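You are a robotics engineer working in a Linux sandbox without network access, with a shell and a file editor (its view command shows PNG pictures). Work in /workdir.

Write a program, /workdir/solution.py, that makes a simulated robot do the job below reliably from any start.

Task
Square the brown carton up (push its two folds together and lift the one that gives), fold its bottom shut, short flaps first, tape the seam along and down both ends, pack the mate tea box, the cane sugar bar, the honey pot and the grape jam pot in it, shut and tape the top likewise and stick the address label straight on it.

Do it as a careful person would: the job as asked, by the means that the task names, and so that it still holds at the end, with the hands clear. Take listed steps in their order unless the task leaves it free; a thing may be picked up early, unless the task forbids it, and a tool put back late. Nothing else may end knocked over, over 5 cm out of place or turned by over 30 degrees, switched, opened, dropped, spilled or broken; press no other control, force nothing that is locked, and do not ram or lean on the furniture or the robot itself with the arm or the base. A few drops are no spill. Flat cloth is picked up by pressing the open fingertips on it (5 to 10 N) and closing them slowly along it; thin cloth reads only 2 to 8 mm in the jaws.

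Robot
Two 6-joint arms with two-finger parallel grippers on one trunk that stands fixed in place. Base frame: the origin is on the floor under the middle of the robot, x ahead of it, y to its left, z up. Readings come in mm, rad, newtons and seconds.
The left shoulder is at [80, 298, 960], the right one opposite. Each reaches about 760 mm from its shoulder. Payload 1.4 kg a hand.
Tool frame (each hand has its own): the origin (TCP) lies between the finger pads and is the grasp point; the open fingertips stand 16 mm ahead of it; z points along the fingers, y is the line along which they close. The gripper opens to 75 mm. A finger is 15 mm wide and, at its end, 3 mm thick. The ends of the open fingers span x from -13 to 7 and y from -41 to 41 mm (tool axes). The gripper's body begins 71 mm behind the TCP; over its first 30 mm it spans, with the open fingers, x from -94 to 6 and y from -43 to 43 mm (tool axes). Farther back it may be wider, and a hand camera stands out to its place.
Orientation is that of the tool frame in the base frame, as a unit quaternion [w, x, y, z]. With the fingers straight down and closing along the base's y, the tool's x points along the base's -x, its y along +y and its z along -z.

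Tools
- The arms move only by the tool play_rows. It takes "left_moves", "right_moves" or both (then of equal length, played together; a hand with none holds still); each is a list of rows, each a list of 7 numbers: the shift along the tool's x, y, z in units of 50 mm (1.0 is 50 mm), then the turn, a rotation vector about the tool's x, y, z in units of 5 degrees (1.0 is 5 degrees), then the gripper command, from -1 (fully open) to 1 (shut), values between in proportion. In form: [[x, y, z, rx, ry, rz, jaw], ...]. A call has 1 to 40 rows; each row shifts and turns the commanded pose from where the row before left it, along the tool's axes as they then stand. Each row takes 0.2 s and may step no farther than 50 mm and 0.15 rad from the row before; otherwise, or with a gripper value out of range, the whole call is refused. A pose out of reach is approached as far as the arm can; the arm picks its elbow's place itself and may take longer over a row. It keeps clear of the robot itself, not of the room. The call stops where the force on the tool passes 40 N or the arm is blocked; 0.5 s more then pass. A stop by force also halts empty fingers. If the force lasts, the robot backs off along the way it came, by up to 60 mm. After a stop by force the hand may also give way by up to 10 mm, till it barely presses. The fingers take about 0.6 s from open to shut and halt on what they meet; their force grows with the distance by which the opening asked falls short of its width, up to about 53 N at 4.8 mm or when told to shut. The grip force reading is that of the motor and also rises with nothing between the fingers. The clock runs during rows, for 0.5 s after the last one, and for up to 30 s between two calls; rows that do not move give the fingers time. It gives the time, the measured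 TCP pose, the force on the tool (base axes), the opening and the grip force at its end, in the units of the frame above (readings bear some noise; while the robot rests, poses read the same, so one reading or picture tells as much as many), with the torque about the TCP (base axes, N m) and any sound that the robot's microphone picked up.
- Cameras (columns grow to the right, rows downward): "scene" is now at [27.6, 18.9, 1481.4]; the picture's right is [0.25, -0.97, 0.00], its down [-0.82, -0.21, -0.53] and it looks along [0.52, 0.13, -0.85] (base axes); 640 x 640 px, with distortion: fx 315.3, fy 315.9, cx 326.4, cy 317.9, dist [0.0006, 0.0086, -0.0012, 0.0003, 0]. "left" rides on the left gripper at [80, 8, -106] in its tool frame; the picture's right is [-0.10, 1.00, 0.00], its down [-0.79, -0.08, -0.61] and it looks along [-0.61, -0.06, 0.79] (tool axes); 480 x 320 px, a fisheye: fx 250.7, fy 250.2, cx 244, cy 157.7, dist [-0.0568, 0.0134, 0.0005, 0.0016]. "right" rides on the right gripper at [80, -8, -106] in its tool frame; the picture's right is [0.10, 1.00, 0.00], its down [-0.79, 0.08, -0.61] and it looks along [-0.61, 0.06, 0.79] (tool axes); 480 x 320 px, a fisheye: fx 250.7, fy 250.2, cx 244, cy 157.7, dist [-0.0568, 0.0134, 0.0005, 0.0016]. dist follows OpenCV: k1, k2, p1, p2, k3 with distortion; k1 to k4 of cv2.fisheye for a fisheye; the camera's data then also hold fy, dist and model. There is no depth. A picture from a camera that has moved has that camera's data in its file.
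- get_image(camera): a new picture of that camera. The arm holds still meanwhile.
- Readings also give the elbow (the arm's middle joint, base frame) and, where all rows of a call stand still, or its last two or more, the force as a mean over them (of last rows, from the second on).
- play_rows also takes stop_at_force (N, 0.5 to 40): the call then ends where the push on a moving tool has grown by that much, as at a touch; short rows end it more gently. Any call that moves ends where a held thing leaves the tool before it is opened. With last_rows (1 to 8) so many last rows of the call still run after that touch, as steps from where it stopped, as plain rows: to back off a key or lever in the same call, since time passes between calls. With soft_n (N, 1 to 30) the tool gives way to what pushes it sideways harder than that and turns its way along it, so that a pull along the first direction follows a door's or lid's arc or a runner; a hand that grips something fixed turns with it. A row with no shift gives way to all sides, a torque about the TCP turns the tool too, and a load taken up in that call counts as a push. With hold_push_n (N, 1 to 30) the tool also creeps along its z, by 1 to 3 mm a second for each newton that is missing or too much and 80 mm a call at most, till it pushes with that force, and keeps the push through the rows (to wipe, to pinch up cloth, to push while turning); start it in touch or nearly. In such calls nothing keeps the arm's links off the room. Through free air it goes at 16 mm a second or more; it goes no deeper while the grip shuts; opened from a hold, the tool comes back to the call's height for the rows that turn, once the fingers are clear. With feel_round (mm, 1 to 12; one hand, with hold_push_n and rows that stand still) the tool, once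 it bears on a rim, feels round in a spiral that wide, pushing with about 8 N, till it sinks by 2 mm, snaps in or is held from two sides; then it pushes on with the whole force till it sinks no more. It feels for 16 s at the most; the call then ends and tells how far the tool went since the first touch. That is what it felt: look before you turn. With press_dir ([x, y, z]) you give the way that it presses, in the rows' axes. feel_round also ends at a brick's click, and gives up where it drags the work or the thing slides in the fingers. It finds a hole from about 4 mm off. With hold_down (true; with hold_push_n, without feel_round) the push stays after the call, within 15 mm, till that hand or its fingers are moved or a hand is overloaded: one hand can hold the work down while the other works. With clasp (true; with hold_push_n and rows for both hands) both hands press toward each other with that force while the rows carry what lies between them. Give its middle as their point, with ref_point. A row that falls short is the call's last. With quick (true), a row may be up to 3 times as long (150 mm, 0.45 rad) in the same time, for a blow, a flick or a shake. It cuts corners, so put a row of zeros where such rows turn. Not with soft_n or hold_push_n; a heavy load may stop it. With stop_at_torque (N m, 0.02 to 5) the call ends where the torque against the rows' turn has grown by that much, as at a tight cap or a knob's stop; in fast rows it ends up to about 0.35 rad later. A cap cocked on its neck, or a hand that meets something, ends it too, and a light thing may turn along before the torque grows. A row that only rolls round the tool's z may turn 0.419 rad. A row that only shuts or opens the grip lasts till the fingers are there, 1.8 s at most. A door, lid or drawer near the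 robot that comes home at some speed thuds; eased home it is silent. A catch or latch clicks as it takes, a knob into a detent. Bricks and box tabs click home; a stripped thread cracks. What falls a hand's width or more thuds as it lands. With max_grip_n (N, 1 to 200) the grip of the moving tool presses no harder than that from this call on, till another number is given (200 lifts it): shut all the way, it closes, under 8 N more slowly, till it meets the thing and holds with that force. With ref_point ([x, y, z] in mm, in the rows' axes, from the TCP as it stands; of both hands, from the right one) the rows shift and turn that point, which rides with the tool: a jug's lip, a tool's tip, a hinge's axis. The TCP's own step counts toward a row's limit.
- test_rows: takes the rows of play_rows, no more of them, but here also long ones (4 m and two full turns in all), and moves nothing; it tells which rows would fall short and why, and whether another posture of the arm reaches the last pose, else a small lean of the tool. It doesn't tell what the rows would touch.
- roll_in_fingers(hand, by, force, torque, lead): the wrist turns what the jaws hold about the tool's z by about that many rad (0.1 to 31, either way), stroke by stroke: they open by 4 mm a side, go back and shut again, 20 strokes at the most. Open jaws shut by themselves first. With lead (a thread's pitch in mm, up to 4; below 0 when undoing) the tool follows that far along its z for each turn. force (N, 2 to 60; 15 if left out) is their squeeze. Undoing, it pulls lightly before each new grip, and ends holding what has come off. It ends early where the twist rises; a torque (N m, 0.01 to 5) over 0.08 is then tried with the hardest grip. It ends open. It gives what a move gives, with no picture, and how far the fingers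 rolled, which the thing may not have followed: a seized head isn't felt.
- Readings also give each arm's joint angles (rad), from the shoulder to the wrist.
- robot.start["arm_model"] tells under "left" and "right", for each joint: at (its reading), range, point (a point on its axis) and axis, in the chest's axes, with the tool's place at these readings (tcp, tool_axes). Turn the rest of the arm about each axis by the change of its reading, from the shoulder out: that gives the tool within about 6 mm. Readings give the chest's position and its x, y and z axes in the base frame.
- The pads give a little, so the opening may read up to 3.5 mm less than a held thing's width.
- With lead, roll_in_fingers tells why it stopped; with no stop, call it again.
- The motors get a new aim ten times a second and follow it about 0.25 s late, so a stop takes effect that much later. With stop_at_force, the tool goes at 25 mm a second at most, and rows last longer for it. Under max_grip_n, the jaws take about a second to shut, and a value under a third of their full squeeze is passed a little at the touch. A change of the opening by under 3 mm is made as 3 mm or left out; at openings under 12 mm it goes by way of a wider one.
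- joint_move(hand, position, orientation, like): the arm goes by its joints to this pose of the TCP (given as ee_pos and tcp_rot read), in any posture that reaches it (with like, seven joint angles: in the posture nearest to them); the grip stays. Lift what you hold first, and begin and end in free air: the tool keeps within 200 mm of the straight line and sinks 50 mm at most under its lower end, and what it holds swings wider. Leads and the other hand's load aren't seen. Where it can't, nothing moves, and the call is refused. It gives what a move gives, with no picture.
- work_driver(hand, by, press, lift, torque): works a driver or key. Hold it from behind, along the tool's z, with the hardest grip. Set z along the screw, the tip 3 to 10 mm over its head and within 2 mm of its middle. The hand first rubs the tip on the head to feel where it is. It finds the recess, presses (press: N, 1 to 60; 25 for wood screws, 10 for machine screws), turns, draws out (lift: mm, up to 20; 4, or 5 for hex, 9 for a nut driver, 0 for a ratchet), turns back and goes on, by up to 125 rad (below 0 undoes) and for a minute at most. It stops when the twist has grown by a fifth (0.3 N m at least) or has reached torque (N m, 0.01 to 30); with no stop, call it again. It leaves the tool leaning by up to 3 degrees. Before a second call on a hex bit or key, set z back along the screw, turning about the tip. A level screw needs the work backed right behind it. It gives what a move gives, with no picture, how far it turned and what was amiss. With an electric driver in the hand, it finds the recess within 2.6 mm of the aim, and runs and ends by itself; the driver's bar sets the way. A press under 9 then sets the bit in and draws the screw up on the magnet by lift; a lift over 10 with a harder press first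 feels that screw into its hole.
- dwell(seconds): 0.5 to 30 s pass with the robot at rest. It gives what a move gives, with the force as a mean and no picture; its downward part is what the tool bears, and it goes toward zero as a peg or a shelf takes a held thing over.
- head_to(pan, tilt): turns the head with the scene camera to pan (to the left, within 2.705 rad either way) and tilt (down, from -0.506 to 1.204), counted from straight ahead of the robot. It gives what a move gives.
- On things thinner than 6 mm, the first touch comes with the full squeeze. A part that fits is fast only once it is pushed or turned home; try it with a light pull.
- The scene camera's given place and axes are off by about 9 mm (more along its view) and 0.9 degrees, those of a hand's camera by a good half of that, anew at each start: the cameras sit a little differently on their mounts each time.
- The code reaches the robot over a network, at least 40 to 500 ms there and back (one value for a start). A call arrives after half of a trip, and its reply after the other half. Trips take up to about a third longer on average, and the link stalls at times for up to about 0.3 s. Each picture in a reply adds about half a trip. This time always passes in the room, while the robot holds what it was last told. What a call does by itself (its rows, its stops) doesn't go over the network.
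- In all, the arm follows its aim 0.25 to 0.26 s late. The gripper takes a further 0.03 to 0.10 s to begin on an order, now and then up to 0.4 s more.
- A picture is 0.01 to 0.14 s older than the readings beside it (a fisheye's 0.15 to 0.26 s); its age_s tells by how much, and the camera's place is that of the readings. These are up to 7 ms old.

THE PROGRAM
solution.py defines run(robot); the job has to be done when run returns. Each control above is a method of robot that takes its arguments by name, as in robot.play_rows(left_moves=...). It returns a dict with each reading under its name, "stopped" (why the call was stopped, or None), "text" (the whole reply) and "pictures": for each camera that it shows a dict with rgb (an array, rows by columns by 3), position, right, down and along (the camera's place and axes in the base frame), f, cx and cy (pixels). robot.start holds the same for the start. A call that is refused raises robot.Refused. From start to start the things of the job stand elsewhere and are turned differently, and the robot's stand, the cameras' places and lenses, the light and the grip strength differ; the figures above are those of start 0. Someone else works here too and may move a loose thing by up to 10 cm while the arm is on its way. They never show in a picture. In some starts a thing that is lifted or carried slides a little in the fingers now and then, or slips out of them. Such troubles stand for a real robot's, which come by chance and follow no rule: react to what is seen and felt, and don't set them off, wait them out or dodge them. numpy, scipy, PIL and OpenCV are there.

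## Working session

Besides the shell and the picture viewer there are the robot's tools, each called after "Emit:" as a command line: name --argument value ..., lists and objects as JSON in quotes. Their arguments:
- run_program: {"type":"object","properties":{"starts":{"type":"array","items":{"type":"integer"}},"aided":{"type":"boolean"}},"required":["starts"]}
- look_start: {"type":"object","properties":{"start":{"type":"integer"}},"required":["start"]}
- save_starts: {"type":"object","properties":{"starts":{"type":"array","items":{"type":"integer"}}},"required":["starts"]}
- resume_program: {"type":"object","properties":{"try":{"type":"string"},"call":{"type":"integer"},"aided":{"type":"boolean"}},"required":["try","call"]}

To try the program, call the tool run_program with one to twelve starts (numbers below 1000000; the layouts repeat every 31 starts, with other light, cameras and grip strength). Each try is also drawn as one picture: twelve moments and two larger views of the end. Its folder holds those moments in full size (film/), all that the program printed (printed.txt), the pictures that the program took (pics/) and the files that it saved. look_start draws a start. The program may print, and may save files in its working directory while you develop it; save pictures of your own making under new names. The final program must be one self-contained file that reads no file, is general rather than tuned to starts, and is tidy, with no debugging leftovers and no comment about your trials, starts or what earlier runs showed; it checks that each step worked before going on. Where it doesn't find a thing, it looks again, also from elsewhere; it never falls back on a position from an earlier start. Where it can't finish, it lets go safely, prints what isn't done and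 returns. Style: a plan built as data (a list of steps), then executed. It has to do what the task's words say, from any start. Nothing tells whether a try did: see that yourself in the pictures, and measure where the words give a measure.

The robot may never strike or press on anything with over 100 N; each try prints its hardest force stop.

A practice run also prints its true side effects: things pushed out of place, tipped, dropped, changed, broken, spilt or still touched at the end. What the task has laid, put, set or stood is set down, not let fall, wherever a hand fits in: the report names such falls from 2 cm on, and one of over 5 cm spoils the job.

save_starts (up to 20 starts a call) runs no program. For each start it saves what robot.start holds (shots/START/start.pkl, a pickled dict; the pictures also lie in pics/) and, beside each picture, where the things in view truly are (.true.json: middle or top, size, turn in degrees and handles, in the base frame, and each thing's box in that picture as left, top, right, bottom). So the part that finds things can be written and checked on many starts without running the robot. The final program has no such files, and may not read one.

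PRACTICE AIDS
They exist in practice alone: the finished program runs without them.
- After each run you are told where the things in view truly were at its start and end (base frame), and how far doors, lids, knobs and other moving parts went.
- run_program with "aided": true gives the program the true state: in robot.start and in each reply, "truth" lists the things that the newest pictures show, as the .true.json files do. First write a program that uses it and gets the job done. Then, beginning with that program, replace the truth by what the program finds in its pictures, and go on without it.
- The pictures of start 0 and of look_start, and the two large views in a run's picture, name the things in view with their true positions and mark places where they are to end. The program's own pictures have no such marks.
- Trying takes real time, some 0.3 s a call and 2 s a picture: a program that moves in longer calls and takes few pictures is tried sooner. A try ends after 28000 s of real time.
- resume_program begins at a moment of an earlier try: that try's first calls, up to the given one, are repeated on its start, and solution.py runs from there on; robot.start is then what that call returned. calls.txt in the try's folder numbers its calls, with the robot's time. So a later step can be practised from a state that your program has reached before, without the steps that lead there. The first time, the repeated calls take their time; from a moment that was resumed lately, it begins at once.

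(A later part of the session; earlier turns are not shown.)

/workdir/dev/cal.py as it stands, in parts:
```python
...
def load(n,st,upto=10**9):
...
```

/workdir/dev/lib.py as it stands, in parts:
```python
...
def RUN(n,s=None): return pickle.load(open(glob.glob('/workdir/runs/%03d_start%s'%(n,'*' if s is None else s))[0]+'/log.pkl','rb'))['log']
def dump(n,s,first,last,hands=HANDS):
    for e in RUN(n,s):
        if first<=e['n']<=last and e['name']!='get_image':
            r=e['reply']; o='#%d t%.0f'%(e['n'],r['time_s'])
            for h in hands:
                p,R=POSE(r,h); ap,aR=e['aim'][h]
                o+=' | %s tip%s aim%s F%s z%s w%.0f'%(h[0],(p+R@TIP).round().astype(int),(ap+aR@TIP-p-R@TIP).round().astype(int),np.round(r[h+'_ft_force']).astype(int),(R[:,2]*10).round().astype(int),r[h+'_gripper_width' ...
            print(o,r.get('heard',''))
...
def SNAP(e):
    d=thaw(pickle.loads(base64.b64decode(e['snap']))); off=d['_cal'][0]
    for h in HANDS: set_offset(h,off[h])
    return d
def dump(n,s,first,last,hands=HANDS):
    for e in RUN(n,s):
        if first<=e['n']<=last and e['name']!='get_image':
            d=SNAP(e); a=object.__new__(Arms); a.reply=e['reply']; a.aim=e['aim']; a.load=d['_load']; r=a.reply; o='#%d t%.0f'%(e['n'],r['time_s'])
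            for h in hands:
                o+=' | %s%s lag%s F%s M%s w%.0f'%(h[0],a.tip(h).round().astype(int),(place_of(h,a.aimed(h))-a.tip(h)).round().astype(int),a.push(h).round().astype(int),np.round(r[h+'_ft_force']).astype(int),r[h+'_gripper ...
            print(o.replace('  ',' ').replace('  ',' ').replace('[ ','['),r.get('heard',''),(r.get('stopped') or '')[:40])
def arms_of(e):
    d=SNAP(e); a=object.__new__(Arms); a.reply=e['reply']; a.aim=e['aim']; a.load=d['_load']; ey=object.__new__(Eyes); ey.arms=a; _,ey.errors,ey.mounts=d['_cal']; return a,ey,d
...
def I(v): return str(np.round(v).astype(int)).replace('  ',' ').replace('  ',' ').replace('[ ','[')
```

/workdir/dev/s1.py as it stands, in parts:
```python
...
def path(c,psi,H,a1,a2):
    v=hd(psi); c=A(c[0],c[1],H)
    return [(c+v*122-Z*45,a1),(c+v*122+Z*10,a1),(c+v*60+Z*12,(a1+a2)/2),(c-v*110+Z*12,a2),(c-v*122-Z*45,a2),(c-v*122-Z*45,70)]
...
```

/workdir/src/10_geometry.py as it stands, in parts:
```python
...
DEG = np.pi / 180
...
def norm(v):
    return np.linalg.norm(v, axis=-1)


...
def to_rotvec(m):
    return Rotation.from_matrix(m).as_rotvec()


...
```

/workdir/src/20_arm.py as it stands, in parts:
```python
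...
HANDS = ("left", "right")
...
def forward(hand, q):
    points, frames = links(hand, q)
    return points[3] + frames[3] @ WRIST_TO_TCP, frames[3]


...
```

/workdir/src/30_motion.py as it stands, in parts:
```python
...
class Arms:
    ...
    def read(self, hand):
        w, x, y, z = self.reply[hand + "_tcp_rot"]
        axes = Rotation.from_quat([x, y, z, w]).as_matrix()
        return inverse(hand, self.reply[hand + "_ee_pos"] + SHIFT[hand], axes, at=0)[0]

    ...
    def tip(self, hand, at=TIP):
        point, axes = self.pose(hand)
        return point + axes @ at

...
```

```bash
cd /workdir; for s in 29 12 28 17; do echo == $s; grep -h "TROUBLE\|CRASH\|GAVE\|FINISHED\|thud" runs/112_start$s/out.txt | sed 's/the commanded pose is now the measured one//' | cut -c1-230 | head -3; done; cat src/72_carton_steps.py
```

```text
== 29
#215 TROUBLE tape the bottom: stopped in row 8 (right hand): the arm was blocked;  [('to', 2258), ('_p', 2716), ('play', 461), ('send', 474)]
#268 TROUBLE tape the bottom: stopped in row 8 (right hand): the arm was blocked;  [('to', 2258), ('_p', 2716), ('play', 461), ('send', 474)]
#321 TROUBLE tape the bottom: stopped in row 8 (right hand): the arm was blocked;  [('to', 2258), ('_p', 2716), ('play', 461), ('send', 474)]
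== 12
#179 TROUBLE fold the bottom shut: stopped in row 5 (left hand): the arm was blocked;  [('fold_long_flaps', 2075), ('_p', 2716), ('play', 461), ('send', 474)]
#201 TROUBLE fold the bottom shut: stopped in row 30 (left hand): the arm was blocked;  [('fold_long_flaps', 2082), ('_p', 2716), ('play', 461), ('send', 474)]
FINISHED
== 28
#50 TROUBLE make room for the work: the tea is not where it was [('clear_away', 2401), ('park_goods', 2387), ('take_goods', 2355), ('confirm', 1847)]
#241 TROUBLE tape the bottom: stopped in row 3 (left hand): the arm was blocked (hand on something outside);  [('to', 2258), ('_p', 2716), ('play', 461), ('send', 474)]
#259 TROUBLE tape the bottom: there is no room or reach to slide the carton [('succeeds', 2685), ('turn_for_taping', 2198), ('slide_to', 2028), ('sound', 1482)]
== 17
#522 TROUBLE tape the top: stopped in row 4 (left hand): the arm was blocked (hand on something outside);  [('to', 2258), ('_p', 2716), ('play', 461), ('send', 474)]
FINISHED
# ---------------------------------------------------------------- steps with the carton
# Every step looks at how things stand, does what is missing and checks it, so that it can be tried again.

FOLD_HEIGHTS, FINGER_END = (7, 8, 6.2, 7.5, 6.6), 3
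CLASP_FORCE = 6.5


def pinch(arms, *hands):
    arms.grip(0, *hands)
    if min(map(arms.opening, hands)) < 1:
        raise Trouble("the fingers missed the flap")


def touch_table(arms, goals):
    """Brings the fingertips down to postures at the table's top, slowly at the end."""
    above, below = ({hand: backed(hand, q, Z * (TABLE + high - place_of(hand, q)[2])) for hand, q in goals.items()}
                    for high in (18, -1))
    arms.play(above, 12)
    arms.settle(above, 2.5)
    arms.play({hand: loaded(hand, q, -Z * 2) for hand, q in below.items()}, 4)


def shift_flat(job):
    """Pushes the flat carton about until there is room to open it and stand it up."""
    arms = job.arms
    for _ in range(6):
        if job.carton.corner > 35 or lies_well(job.carton, job.around()):
            return
        path, states = sound(nudging_plan(job.carton, job.around()), "shift the flat carton")
        hand = path.hand
        arms.begin({hand: path.q[0]}, job.everything(), 0)
        job.expect(states[-1])
        touch_table(arms, {hand: path.q[1]})
        arms.play({hand: [loaded(hand, backed(hand, q, -Z * 5), -Z * 2) for q in path.q[2:-1]]}, 10)
        arms.play({hand: path.q[-1]}, 12)
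        job.look_at_carton()


def square_up(job):
    """One hand stops the first fold; the other lifts the second and pushes harder and harder, till the carton opens.

    That fold gives only to a push on its crease. So the lifting hand sets one finger on the table, and is opened
    just so far that the other one stands at that height."""
    arms, flat = job.arms, job.carton
    if flat.corner > 35:
        return
    paths, states = sound(squaring_paths(flat, job.around()), "square the carton up")
    stopper, lifter = "left", "right"
    lean, slope, _ = np.abs(forward(lifter, paths[lifter].q[2])[1][2])
    opening = (FOLD_HEIGHTS[job.attempt % len(FOLD_HEIGHTS)] - 4 * lean) / slope - 2 * FINGER_END

    def squeeze(step, force, pace=7):
        carton, q = states[step], paths[lifter].q[step]
        diagonal = unit(carton.axes @ (X * LENGTH + heading(carton.corner) * WIDTH))
        if step < 3:
            q = loaded(lifter, backed(lifter, q, Z * (level - place_of(lifter, q)[2])), -Z * 1.5)
        arms.play({stopper: loaded(stopper, paths[stopper].q[step], diagonal * vec(force, force, 0) - Z * (4 + force / 4)),
                   lifter: loaded(lifter, q, -diagonal * force)}, pace)
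        return norm(arms.tip(stopper) - arms.tip(lifter)) - opening / 2

    def gives(first):
        span = first
        for force in range(9, 24, 2):
            before, span = span, squeeze(3, force, 10)
            if before - span > 3.5 or first - span > 18:
                return True
        return False

    arms.begin({hand: path.q[0] for hand, path in paths.items()}, job.everything(), 0)
    arms.grip(opening, lifter)
    job.expect(states[-1])
    touch_table(arms, {hand: path.q[1] for hand, path in paths.items()})
    level = arms.tip(lifter)[2]
    squeeze(2, 3)
    if squeeze(2, 7) < LENGTH + WIDTH * np.cos(flat.corner * DEG) - 16:
        raise Trouble("a finger missed its fold")
    span = squeeze(3, 7)
    opened = flat.corner > 8 or gives(span)
    for step, force in enumerate((6, 5, 4, 4, 4, 1, 0, 0), 4) if opened else ((3, 3), (2, 0), (1, 0)):
        squeeze(step, force, 9)
    along = flat.axes[:, 0]
    arms.shift({stopper: Z * 70 - along * 20, lifter: Z * 70 + along * 15})
    if job.look_at_carton().corner <= 35:
        raise Trouble("the carton stayed flat")


def carry(job, path, states):
    """Follows a path that ends with one posture for each state of the carton and one for leaving it."""
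    arms, hand = job.arms, path.hand
    arms.begin({hand: path.q[0]}, job.everything(), max(48, path.opening))
    job.expect(states[-1])
    arms.play({hand: path.q[1:-len(states)]}, 10)
    pinch(arms, hand)
    arms.play({hand: [loaded(hand, q, Z * 1.3) for q in path.q[-len(states):-2]]}, 12)
    arms.play({hand: loaded(hand, path.q[-2], -Z)}, 6)
    arms.relax(hand)
    arms.grip(40, hand)
    arms.play({hand: path.q[-1]}, 12)
    carton = job.look_at_carton()
    if carton.axes[:, 2] @ states[-1].axes[:, 2] < 0.9:
        raise Trouble("the carton did not come along")


def stand_bottom_up(job):
    if job.carton.axes[2, 2] < 0.7:
        carry(job, *sound(standing_plan(job.carton, job.around()), "stand the carton up"))


def true_up(job):
    """Card springs back, so the corners are bent well past square before the carton is left square."""
    arms, tube, things = job.arms, job.carton, job.around()
    if abs(tube.corner - 90) < (10 if job.attempt else 5):
        return

    def through(place, swing):
        bent = place.but(corner=152, axes=rot_z(swing) @ goal.axes)
        return shaping_paths([tube] + slid(tube, bent) + slid(bent, goal.but(corner=86)), things)

    goal, = sound(closing_place(job), "fold the flaps")
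    plans = (through(place, swing) for place in (goal, tube) for swing in (-40, -55, -25))
    paths, states = sound(cheapest(plans, 4), "true the carton up")
    arms.begin({hand: paths[hand].q[0] for hand in HANDS}, job.everything(), 44)
    job.expect(states[-1])
    arms.play({hand: paths[hand].q[1] for hand in HANDS}, 12)
    pinch(arms, *HANDS)
    for step in range(2, len(states) + 1):
        arms.play({hand: paths[hand].q[step] for hand in HANDS}, 12)
    arms.relax(*HANDS)
    arms.grip(40, *HANDS)
    arms.play({hand: paths[hand].q[-1] for hand in HANDS}, 12)
    if abs(job.look_at_carton().corner - 90) >= 10:
        raise Trouble("the carton is not square")


def awkwardness(job, place, slack=0):
    """How hard it is to fold the flaps and to pack the goods that are still to go in, here or `slack` farther from the arm."""
    def packing(name, hand):
        farther = place.but(centre=place.centre + heading(bearing(place.centre - arm_base(hand))) * slack)
        return packing_path(name, vec(480, 380 * SIDE[hand], 0), farther, [])[0]

    things = job.around()
    efforts = [packing(name, HANDS[name in POTS]) for name in GOODS if name not in job.packed and place.is_taped()]
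    return max([long_flap_paths(place, FLOOR + things)[0], *efforts]) + things.crowding(place, 25, 55)


def closing_place(job):
    places = closing_places(job.around(), 90 * job.carton.is_taped())
    return cheapest(((awkwardness(job, place) + awkwardness(job, place, 14) / 10, place) for place in places), 4.5, 14)


def slide_to(job, goal):
    carry(job, *sound(carrying_path(job.carton, goal, job.around(), [2, 3], 0), "slide the carton"))


def bring_within_reach(job):
    """Slides the open carton to where it can be packed and shut."""
    job.carton = job.carton.facing()
    here = awkwardness(job, job.carton) if job.carton.seam_gap() > 64 else 0
    if here > 4.5:
        there, place = closing_place(job)
        if there < here - 2:
            slide_to(job, place)


def fold_short_flaps(job):
    arms, carton = job.arms, job.carton
    if min(carton.upper[:2]) > 60 or max(carton.upper[2:]) > 25:
        return
    paths, = sound(short_flap_paths(carton, FLOOR + job.around()), "fold the short flaps")
    arms.begin({hand: paths[hand].q[0] for hand in HANDS}, job.everything(), 44)
    job.expect(carton.folded({0: 78, 1: 78}))
    arms.play({hand: paths[hand].pushing[1:-3] for hand in HANDS}, 10)
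    arms.play({hand: paths[hand].q[-3:] for hand in HANDS}, 12)
    if min(job.look_at_carton().upper[:2]) <= 60:
        raise Trouble("a short flap stands open")


def fold_long_flaps(job):
    """Folds both long flaps in so far that they spring back no wider than a hand can span."""
    arms, carton = job.arms, job.carton
    if carton.seam_gap() <= 64:
        return
    bridge, turn, push = sound(long_flap_paths(carton, FLOOR + job.around()), "fold the long flaps")
    away, bridged = carton.wall(3)[1], max(carton.upper[2:]) < 25

    def turning(step, force=vec(0, 0, -6)):
        return loaded("left", turn.q[step + 1], force)

    arms.begin({"left": turn.q[0]}, job.everything(), 44)
    job.expect(carton.folded({0: 87, 1: 87, 2: 40, 3: 48}))
    arms.play({"left": turn.q[1]}, 12)
    pinch(arms, "left")
    if bridged:
        arms.travel("right", bridge.q[0], job.everything(), 10)
        arms.play({"right": [bridge.q[1]] + [loaded("right", q, -Z * 4, vec(-45, 0, -30)) for q in bridge.q[2:4]]}, 10)
    arms.play({"left": [turning(step) for step in range(4)]}, 8)
    if bridged:
        arms.play({"right": bridge.q[4]}, 12)
    arms.play({"left": turning(4)}, 8)
    job.carton = carton.folded({0: 90, 1: 90, 2: 50})
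    arms.travel("right", push.q[0], job.everything(), 0)
    arms.play({"right": push.q[1]}, 10)
    pushes = [loaded("right", q, -carton.flap(3, max(0, angle - 15 * (angle < 80)))[2] * force)
              for q, (angle, _, force) in zip(push.q, push.stops)]
    holds = [turning(4, away * 0.6 * force * np.cos(angle * DEG) - Z * 6) for angle, _, force in push.stops]
    arms.play({"right": pushes[2:], "left": holds[2:]}, 8)
    arms.play({"left": [turning(5, -Z * 3), turning(6, -Z * 3)]}, 8)
    arms.play({"left": turn.q[6:3:-1]}, 8)
    arms.play({"right": [push.q[7], push.q[6], backed("right", push.q[5], Z * 20), backed("right", push.q[5], Z * 70)]}, 10)
    arms.relax("left")
    arms.grip(26, "left")
    arms.shift({"left": carton.flap(2, 42)[1] * 15 - arms.pose("left")[1][:, 2] * 40 + Z * 15})
    if job.look_at_carton().seam_gap() > 64:
        raise Trouble("a long flap stands open")


def upend(job):
    """Both hands clasp the carton that stands bottom up, and swing it on to its end."""
    arms = job.arms
    if job.carton.axes[2, 2] > -0.7:
        return
    paths, states = sound(upending_plan(job.carton, job.around()), "turn the carton over")
    walls, trim, pads = facing_flaps(states[-1], 1), dict.fromkeys(HANDS, vec(0, 0, 0)), {}
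    for hand, wall in walls.items():
        pads[hand] = TIP + Y * FULL_OPENING / 2 * np.sign(forward(hand, paths[hand].q[2])[1][:, 1] @ states[0].wall(wall)[1])

    def clasp(step, force, lift):
        """Soft wrists buckle under a hard squeeze, so it is light and the hands are kept opposite each other."""
        goals = {hand: paths[hand].q[step + 2] for hand in HANDS}
        normals = {hand: states[step].wall(walls[hand])[1] for hand in HANDS}
        arms.play({hand: loaded(hand, backed(hand, q, trim[hand]), Z * lift - normals[hand] * force, pads[hand])
                   for hand, q in goals.items()}, 10)
        for hand, q in goals.items():
            miss = place_of(hand, q) - arms.tip(hand)
            trim[hand] = trim[hand] + (miss - normals[hand] * (miss @ normals[hand])) * 0.4 * (lift > 0)
        if norm(arms.tip("left", pads["left"]) - arms.tip("right", pads["right"])) < WIDTH - 10:
            raise Trouble("the carton slipped from between the hands")

    arms.begin({hand: paths[hand].q[0] for hand in HANDS}, job.everything(), FULL_OPENING)
    job.expect(states[-1])
    arms.play({hand: paths[hand].q[1] for hand in HANDS}, 12)
    arms.settle({hand: paths[hand].q[1] for hand in HANDS}, 2.5)
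    last = len(states) - 1
    lifting = [(step, CLASP_FORCE, 0.65 * (step < 7)) for step in range(1, last)]
    for stage in [(0, 1, 0), (0, CLASP_FORCE, 0), *lifting, (last, CLASP_FORCE, -1), (last, 0, 0)]:
        clasp(*stage)
    arms.play({hand: paths[hand].q[-2:] for hand in HANDS}, 12)
    if job.look_at_carton().axes[2, 2] < -0.7:
        raise Trouble("the carton fell back")


def set_on_bottom(job):
    if job.carton.axes[2, 2] < 0.7:
        carry(job, *sound(righting_plan(job.carton, job.around()), "set the carton on its bottom"))
```

```bash
cd /workdir; grep -B17 "^#215 TROUBLE" runs/112_start29/out.txt | cut -c1-150; echo; grep -B9 "^#241 TROUBLE" runs/112_start28/out.txt | cut -c1-150;  echo; grep -B9 "^#522 TROUBLE" runs/112_start17/out.txt | cut -c1-150; echo; grep "LOOK\|TROUB" runs/112_start12/out.txt | sed -n 4,11p | cut -c1-150
```

```text
#197 roll [122   6  86] [125   1   8] [0 0 0]  
#198 roll [125   6  86] [123   1   9] [-3  0  0]  lag43
#199 roll [123   6  86] [120   1   9] [-6  0  0] rip lag30
#200 roll [120  18  86] [120   1  16] [-6 -1  1] rip lag30
#201 roll [120  30  86] [119   1  30] [-6 -1  0]  lag30
#202 roll [119  42  86] [119   1  41] [-6 -1  1] rip lag30
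#203 roll [119  56  86] [117  -1  60] [-1  1 -1]  lag52
#204 roll [114  70  83] [102  -1  68] [0 0 0]  lag54
#205 roll [98 64 80] [85  2 66] [0  0 -2]  lag55
#206 roll [96 62 80] [88  4 65] [0  0 -3] rip lag58
#207 roll [94 65 80] [84  1 64] [-1 -1 -9]  lag54
#208 roll [75 64 80] [71 -1 64] [-1   0 -10]  lag54
#209 roll [52 64 80] [49  0 64] [-1  0 -9] rip, rip lag54
#210 roll [30 64 80] [28 -1 64] [-1   0 -10] rip lag54
#214 roll [5 64 67] [-2  1 63] [-1   0 -10] rip, rip 
#215 STOP stopped in row 8 (right hand): the arm was blocked; the commanded pose is now the measured one
#215 roll [-20  63  58] [-21   1  66] [0  0 -5] rip 
#215 TROUBLE tape the bottom: stopped in row 8 (right hand): the arm was blocked; the commanded pose is now the measured one [('to', 2258), ('_p', 271

#232 roll [-45  62  49] [-44   0  62] [-2 -2 -8] rip 
#233 roll [-70  62  44] [-67  -1  62] [-3 -3 -7] rip 
#236 roll [-100   62   38] [-99   2  63] [-3 -3 -4] rip, rip lag87
#237 roll [-118   65   35] [-127    1   54] [-1 -2  1]  lag87
#238 roll [-132   50   35] [-137    7   52] [-2 -3  2]  lag87
#239 roll [-124   38   35] [-124   -2   33] [-1 -2  1]  lag87
#240 roll [-124   38   35] [-121   -5   32] [2 -2  1] rip lag88
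#241 STOP stopped in row 3 (left hand): the arm was blocked (hand on something outside); the commanded pose is now the measured one
#241 roll [-121   28   35] [-136  -24  -19] [2  1 -6]  lag0
#241 TROUBLE tape the bottom: stopped in row 3 (left hand): the arm was blocked (hand on something outside); the commanded pose is now the measured on

#513 roll [-45  61  49] [-44   1  61] [-2 -2 -8] rip, rip 
#514 roll [-70  61  44] [-69   0  61] [-2 -2 -7] rip 
#517 roll [-100   61   38] [-101    2   62] [-1 -1 -6] rip lag89
#518 roll [-118   64   35] [-125    3   58] [-1 -2  1]  lag88
#519 roll [-132   54   35] [-139    6   55] [-1 -2  2]  lag88
#520 roll [-124   38   35] [-125    2   36] [-1 -1  0]  lag89
#521 roll [-125   38   35] [-121   -2   36] [3 -2  0] rip lag89
#522 STOP stopped in row 4 (left hand): the arm was blocked (hand on something outside); the commanded pose is now the measured one
#522 roll [-121   28   35] [-131   -8    3] [1  1 -5] rip lag0
#522 TROUBLE tape the top: stopped in row 4 (left hand): the arm was blocked (hand on something outside); the commanded pose is now the measured one [

#171 LOOK 326/0.93 320/0.93 C[457 -18 868] yaw -63 up [ 0  0 57] corner 87 U[73 78 -4  0] L[0 0 0 0] ERR [-1 -2  1] -0 -0 [ 0 -1 -3  1] 
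#179 TROUBLE fold the bottom shut: stopped in row 5 (left hand): the arm was blocked; the commanded pose is now the measured one [('fold_long_flaps', 
#189 LOOK 266/0.93 268/0.93 C[451 -33 868] yaw -52 up [ 0  0 57] corner 90 U[80 79 20  1] L[0 0 0 0] ERR [-2 -2  1] 0 -1 [ 0 -6 -1  2] 
#201 TROUBLE fold the bottom shut: stopped in row 30 (left hand): the arm was blocked; the commanded pose is now the measured one [('fold_long_flaps',
#212 LOOK 229/0.92 227/0.92 C[453 -32 868] yaw -49 up [ 0  0 57] corner 90 U[86 84 27 42] L[0 0 0 0] ERR [-2 -2  1] -0 -1 [-1 -1  0 -2] 
#230 LOOK 213/0.91 212/0.91 C[452 -31 868] yaw -49 up [ 0  0 57] corner 89 U[86 83 33 50] L[0 0 0 0] ERR [-1 -2  1] 0 -1 [-1 -5 -1 -2] 
#240 LOOK 212/0.91 212/0.91 C[447 -16 868] yaw -27 up [ 0  0 57] corner 89 U[89 84 33 50] L[0 0 0 0] ERR [-1 -2  2] -0 -1 [ 2 -3 -1 -1] 
#258 LOOK 104/0.89 C[442 -24 868] yaw -25 up [ 0  0 57] corner 90 U[92 92 86 85] L[0 0 0 0] ERR [-2 -2  1] -0 1 [ 2  2 -4 -5] l[-74  11  56] F[ 3  -1 
```

```bash
cd /workdir; cat > /tmp/b.py <<'EOF'
import sys; sys.path.insert(0,'/workdir/dev')
exec(open('/workdir/dev/lib.py').read())
def show(n,s,a,b,h):
    for e in RUN(n,s):
        if a<=e['n']<=b and e['name']!='get_image':
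            ar,ey,d=arms_of(e); r=e['reply']; q=ar.read(h); aim=e['aim'][h]; p,R=forward(h,q); ap,aR=forward(h,aim); c=d['carton']
            print(n,s,'#%d'%e['n'],h[0],'q',I(q/DEG),'dq',I((aim-q)/DEG),'lag %.0f rot %.0f'%(norm(ap-p),norm(to_rotvec(aR@R.T))/DEG),'tip',I((ar.tip(h)-c.centre)@c.axes),'M',I(r[h+'_ft_force']),(r.get('stopped') or '')[:16])
show(112,29,210,215,'right'); show(112,30,205,212,'right')
show(112,28,235,241,'left'); show(112,17,516,522,'left'); show(112,12,174,179,'left'); show(112,12,197,201,'left')
EOF
OMP_NUM_THREADS=1 python3 /tmp/b.py; grep "roll \[\(5\|-20\|-45\) " runs/112_start30/out.txt
```

```text
112 29 #210 r q [19 8 101 -1 44 -19] dq [1 1 2 6 0 1] lag 48 rot 10 tip [32 14 247] M [4 0 6] 
112 29 #211 r q [19 8 101 -1 44 -19] dq [1 1 2 6 0 1] lag 48 rot 10 tip [32 14 247] M [2 0 6] 
112 29 #212 r q [18 8 101 -1 44 -19] dq [1 1 2 6 0 1] lag 48 rot 10 tip [32 14 247] M [2 0 6] 
112 29 #213 r q [18 8 101 -1 44 -19] dq [1 1 2 6 0 1] lag 48 rot 10 tip [32 14 247] M [2 -1 7] 
112 29 #214 r q [29 -3 116 -7 32 -28] dq [0 2 2 8 0 2] lag 61 rot 13 tip [-37 15 243] M [1 0 6] 
112 29 #215 r q [39 -10 125 -12 20 -36] dq [1 2 3 8 1 4] lag 70 rot 15 tip [-87 15 236] M [0 0 0] stopped in row 8
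112 30 #205 r q [10 24 81 1 53 -21] dq [1 -2 -1 -2 3 1] lag 38 rot 5 tip [146 16 234] M [1 -1 -5] 
112 30 #206 r q [12 20 82 4 53 -21] dq [0 -2 -1 -4 1 -1] lag 39 rot 8 tip [122 18 250] M [1 0 -4] 
112 30 #207 r q [14 15 91 -1 50 -23] dq [0 -1 0 -4 0 -1] lag 25 rot 6 tip [96 17 250] M [4 0 -2] 
112 30 #208 r q [14 15 91 -2 51 -23] dq [0 -1 0 -2 -1 -1] lag 13 rot 4 tip [96 18 250] M [1 0 1] 
112 30 #209 r q [14 14 91 0 50 -24] dq [0 1 2 5 -1 0] lag 43 rot 9 tip [94 18 247] M [0 1 4] 
112 30 #210 r q [16 11 96 -2 48 -24] dq [1 1 2 6 0 1] lag 48 rot 10 tip [78 15 247] M [2 -1 6] 
112 30 #211 r q [18 7 100 -4 46 -23] dq [1 1 2 6 0 1] lag 48 rot 10 tip [55 16 248] M [2 0 6] 
112 30 #212 r q [21 4 104 -4 43 -22] dq [1 1 3 6 0 1] lag 49 rot 10 tip [33 16 248] M [2 0 5] 
112 28 #235 l q [-30 41 61 44 1 -97] dq [0 4 3 7 3 5] lag 87 rot 16 tip [33 37 91] M [6 -2 14] 
112 28 #236 l q [-31 43 63 47 3 -93] dq [0 4 2 8 1 2] lag 84 rot 15 tip [11 41 47] M [1 1 12] 
112 28 #237 l q [-31 43 63 47 3 -93] dq [0 4 3 8 1 2] lag 84 rot 15 tip [11 41 47] M [2 0 11] 
112 28 #238 l q [-31 43 63 47 3 -93] dq [0 4 3 8 1 2] lag 84 rot 15 tip [11 41 47] M [2 1 11] 
112 28 #239 l q [-31 43 63 47 3 -93] dq [0 4 2 9 1 2] lag 84 rot 16 tip [11 41 47] M [1 0 11] 
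112 28 #240 l q [-31 44 62 48 3 -92] dq [0 4 3 9 1 1] lag 85 rot 16 tip [11 41 47] M [4 -2 10] 
112 28 #241 l q [-31 43 63 45 3 -93] dq [0 4 3 12 1 2] lag 97 rot 19 tip [22 40 54] M [0 0 -1] stopped in row 3
112 17 #516 l q [-26 35 95 23 -6 -89] dq [-1 1 2 4 1 3] lag 42 rot 8 tip [15 50 49] M [1 -1 3] 
112 17 #517 l q [-27 35 95 23 -5 -87] dq [-1 4 3 8 1 1] lag 85 rot 15 tip [13 50 47] M [4 -2 9] 
112 17 #518 l q [-27 35 95 23 -5 -87] dq [-1 4 3 8 1 1] lag 85 rot 15 tip [13 50 47] M [1 0 9] 
112 17 #519 l q [-27 35 95 23 -5 -87] dq [-1 4 3 8 1 1] lag 85 rot 15 tip [13 50 47] M [2 0 9] 
112 17 #520 l q [-27 35 95 23 -5 -87] dq [-1 4 3 9 1 1] lag 85 rot 15 tip [13 50 47] M [2 0 10] 
112 17 #521 l q [-27 35 95 23 -5 -87] dq [-1 3 3 10 1 2] lag 85 rot 16 tip [13 49 47] M [3 -1 8] 
112 17 #522 l q [-27 35 95 21 -5 -87] dq [-1 3 3 12 1 2] lag 97 rot 19 tip [22 51 53] M [-1 0 0] stopped in row 4
112 12 #174 l q [-9 16 108 10 -48 29] dq [0 0 0 0 0 0] lag 4 rot 0 tip [-92 77 105] M [1 0 1] 
112 12 #175 l q [-9 16 108 10 -48 29] dq [0 0 0 0 0 0] lag 4 rot 0 tip [-92 77 105] M [0 1 0] 
112 12 #176 l q [-9 16 108 10 -48 29] dq [0 0 0 0 1 0] lag 4 rot 1 tip [-92 76 105] M [-1 1 1] 
112 12 #177 l q [-21 5 137 -27 -23 45] dq [-1 3 3 8 -1 7] lag 72 rot 13 tip [-95 54 96] M [0 2 14] 
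112 12 #178 l q [-22 5 137 -27 -25 49] dq [0 2 2 8 1 2] lag 64 rot 11 tip [-90 41 90] M [2 -1 6] 
112 12 #179 l q [-24 7 142 -39 -21 56] dq [0 2 2 11 2 1] lag 74 rot 14 tip [-85 35 93] M [0 -1 0] stopped in row 5
112 12 #197 l q [-33 4 140 -29 -3 46] dq [0 2 2 8 0 -1] lag 65 rot 12 tip [-83 42 89] M [0 0 7] 
112 12 #198 l q [-36 6 143 -37 2 52] dq [0 2 2 8 0 -1] lag 64 rot 12 tip [-83 37 84] M [0 0 7] 
112 12 #199 l q [-36 6 143 -37 2 52] dq [0 2 2 8 0 -1] lag 64 rot 12 tip [-83 37 84] M [1 0 7] 
112 12 #200 l q [-36 6 143 -37 2 52] dq [0 2 2 8 0 -1] lag 64 rot 12 tip [-83 37 84] M [0 0 7] 
112 12 #201 l q [-36 7 143 -39 3 52] dq [0 2 2 10 -1 -2] lag 68 rot 13 tip [-83 38 88] M [1 0 1] stopped in row 3
#216 roll [5 66 67] [-3 -1 66] [ 0   1 -11] rip 
#217 roll [-20  66  58] [-22   0  65] [-1 -1 -9] rip 
#218 roll [-45  65  49] [-46  -2  65] [-1  0 -9] rip, rip 
#492 roll [5 64 67] [-2 -2 64] [ 0   2 -12] rip 
#493 roll [-20  64  58] [-24  -3  63] [ 0   1 -10] rip, rip 
#494 roll [-45  63  49] [-47  -5  62] [ 1   2 -11] rip 
```

```bash
cd /workdir; cat > /tmp/b.py <<'EOF'
import sys; sys.path.insert(0,'/workdir/dev')
exec(open('/workdir/dev/lib.py').read())
rows=[]
for d in sorted(glob.glob('/workdir/runs/10[78]_*')+glob.glob('/workdir/runs/112_*')):
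    n,s=int(d.split('/')[-1][:3]),int(d.split('start')[1]); L=RUN(n,s); SNAP(L[60])
    for e in L[30:]:
        if e['name']!='play_rows': continue
        a=object.__new__(Arms); a.reply=r=e['reply']
        for h in HANDS:
            if h+'_moves' not in e['kw']: continue
            q=a.read(h); aim=e['aim'][h]; p,R=forward(h,q); ap,aR=forward(h,aim)
            w=[x for x in e['where'] if x in('fold_long_flaps','hold_shut','along_top','tape_seam','square_up','clasp','smooth_label','set_down')]
            rows.append((n,s,e['n'],h,(aim-q)/DEG,norm(ap-p),norm(to_rotvec(aR@R.T))/DEG,'blocked' in (r.get('stopped') or ''),w[-1] if w else ''))
pickle.dump(rows,open('/tmp/lag.pkl','wb'))
EOF
OMP_NUM_THREADS=1 python3 /tmp/b.py; cat > /tmp/c.py <<'EOF'
import pickle,numpy as np,collections
rows=pickle.load(open('/tmp/lag.pkl','rb'))
G=collections.defaultdict(list)
for r in rows:
    if not r[7] and r[6]>8: G[r[3][0],r[8]].append(r)
for k,v in G.items():
    per=collections.defaultdict(float)
    for r in v: per[r[0],r[1]]=max(per[r[0],r[1]],abs(r[4]).max())
    print(k,len(v),'max dq',np.abs([r[4] for r in v]).max(0).round(1),'lag %.0f rot %.1f'%(max(r[5] for r in v),max(r[6] for r in v)),'per run',np.sort(list(per.values()))[::-1][:36:2].round(1))
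for r in rows:
    if r[7] and r[6]>8: print(r[:4],r[4].round(1),'%.0f %.1f'%r[5:7],r[8])
EOF
python3 /tmp/c.py; sed -n 213,216p runs/112_start29/calls.txt | cut -c1-400
```

```text
('r', '') 904 max dq [ 6.9  3.5  3.8 10.1 15.7  8.5] lag 102 rot 20.6 per run [15.7 12.4 10.8 10.7  9.5  9.   8.9  8.8  8.7  8.6  8.6  8.4  4.7]
('l', '') 868 max dq [ 8.7  6.8  9.4 14.3 13.7  7.4] lag 94 rot 21.1 per run [14.3 12.6 11.7 11.  10.4 10.1 10.   9.5  9.1  9.1  8.9  8.4  4.2]
('l', 'fold_long_flaps') 200 max dq [1.6 3.3 4.2 9.6 3.  7.7] lag 72 rot 16.0 per run [9.6 8.8 8.7 8.6 8.5 8.4 8.3 8.3 8.  7.9 7.8 7.7 7.7 7.6 7.6 7.6 7.2 6.9]
('r', 'fold_long_flaps') 67 max dq [0.7 4.3 3.5 8.8 2.3 0.7] lag 89 rot 15.0 per run [8.8 8.4 8.2 8.1 8.  8.  7.7 7.6 7.6 7.6 7.5 7.5 7.5 7.5 7.4 7.4 7.3 6.9]
('l', 'hold_shut') 180 max dq [1.6 5.3 4.1 5.8 2.4 1.7] lag 67 rot 12.0 per run [5.8 5.2 5.  4.8 4.7 4.7 4.6 4.5 4.4 4.4 4.3 4.2 4.1 4.1 4.1 4.  3.9 3.9]
('l', 'clasp') 22 max dq [2.6 1.5 0.9 1.9 7.2 1.9] lag 41 rot 9.1 per run [7.2 6.6 6.2]
('r', 'clasp') 76 max dq [1.6 1.1 2.7 7.9 5.2 1.7] lag 57 rot 11.5 per run [7.9 7.1 6.7 6.6 6.6 6.4 6.2 6.2 5.9 5.9 5.8 5.7 5.5 5.4 5.2]
('r', 'tape_seam') 282 max dq [16.5 12.   4.2 35.5 18.7  9.3] lag 203 rot 49.6 per run [35.5  8.3  8.2  8.2  8.1  8.   6.7  6.3  6.1  5.8  4.9  4.4]
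('r', 'square_up') 37 max dq [ 4.7  2.8  2.1  6.8 11.   3.3] lag 73 rot 14.4 per run [11.   9.4  9.   8.4  8.3  8.   6.4  6.1]
('l', 'square_up') 20 max dq [ 4.4  2.9  2.3  7.8 10.5  2.9] lag 68 rot 14.6 per run [10.5  8.5  7.8  7. ]
('r', 'set_down') 3 max dq [10.2  6.9  2.6  4.4 22.7 18.5] lag 158 rot 39.7 per run [22.7  5.1]
('l', 'tape_seam') 300 max dq [ 1.   4.8  4.4 11.6  4.1  5.4] lag 90 rot 17.6 per run [11.6  9.5  9.3  9.1  9.   8.6  8.1  7.   4.1]
('l', 'along_top') 89 max dq [0.4 4.1 3.5 4.1 1.  0.5] lag 57 rot 10.4 per run [4.1 4.  3.9 3.9 3.7 3.5]
('r', 'along_top') 185 max dq [1.6 2.8 3.1 9.9 4.3 6.4] lag 68 rot 14.6 per run [9.9 9.  8.8 8.6 8.2 7.8]
('l', 'smooth_label') 11 max dq [0.4 3.4 1.8 5.3 2.  1.2] lag 57 rot 9.2 per run [5.3 3.9]
('r', 'smooth_label') 1 max dq [0.  3.9 2.1 3.7 1.1 0.1] lag 58 rot 9.8 per run [3.9]
(112, 12, 179, 'left') [ 0.1  2.1  1.8 10.8  1.7  1. ] 74 14.4 fold_long_flaps
(112, 12, 201, 'left') [ 0.4  2.   1.7  9.5 -0.6 -1.6] 68 13.2 fold_long_flaps
(112, 12, 201, 'right') [ 0.3  1.8  2.4 10.7  0.1  0.4] 75 14.9 fold_long_flaps
(112, 17, 522, 'left') [-0.8  3.3  3.1 12.2  0.7  2.3] 97 18.6 
(112, 17, 522, 'right') [ -2.1  -1.5   0.4  -4.7  -8.1 -10.8] 54 13.5 
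(112, 28, 241, 'left') [-0.4  3.8  2.9 12.5  0.6  2. ] 97 19.3 
(112, 28, 241, 'right') [ -1.5  -1.5  -2.5  -9.5  -8.5 -10.7] 84 18.3 
(112, 29, 215, 'right') [0.6 1.5 2.7 8.4 0.6 4.3] 70 14.7 
(112, 29, 268, 'right') [0.3 1.7 2.  9.2 0.9 4.7] 69 15.2 
(112, 29, 321, 'right') [0.7 1.5 2.3 8.9 0.5 4.9] 69 15.2 
(112, 29, 374, 'right') [0.4 1.6 2.4 9.  0.8 4.2] 70 15.0 
(112, 29, 427, 'right') [0.4 1.4 2.5 9.  0.9 4.5] 70 15.0 
213 447.1 s play_rows
214 449.9 s play_rows
215 452.6 s play_rows
216 454.3 s play_rows
```

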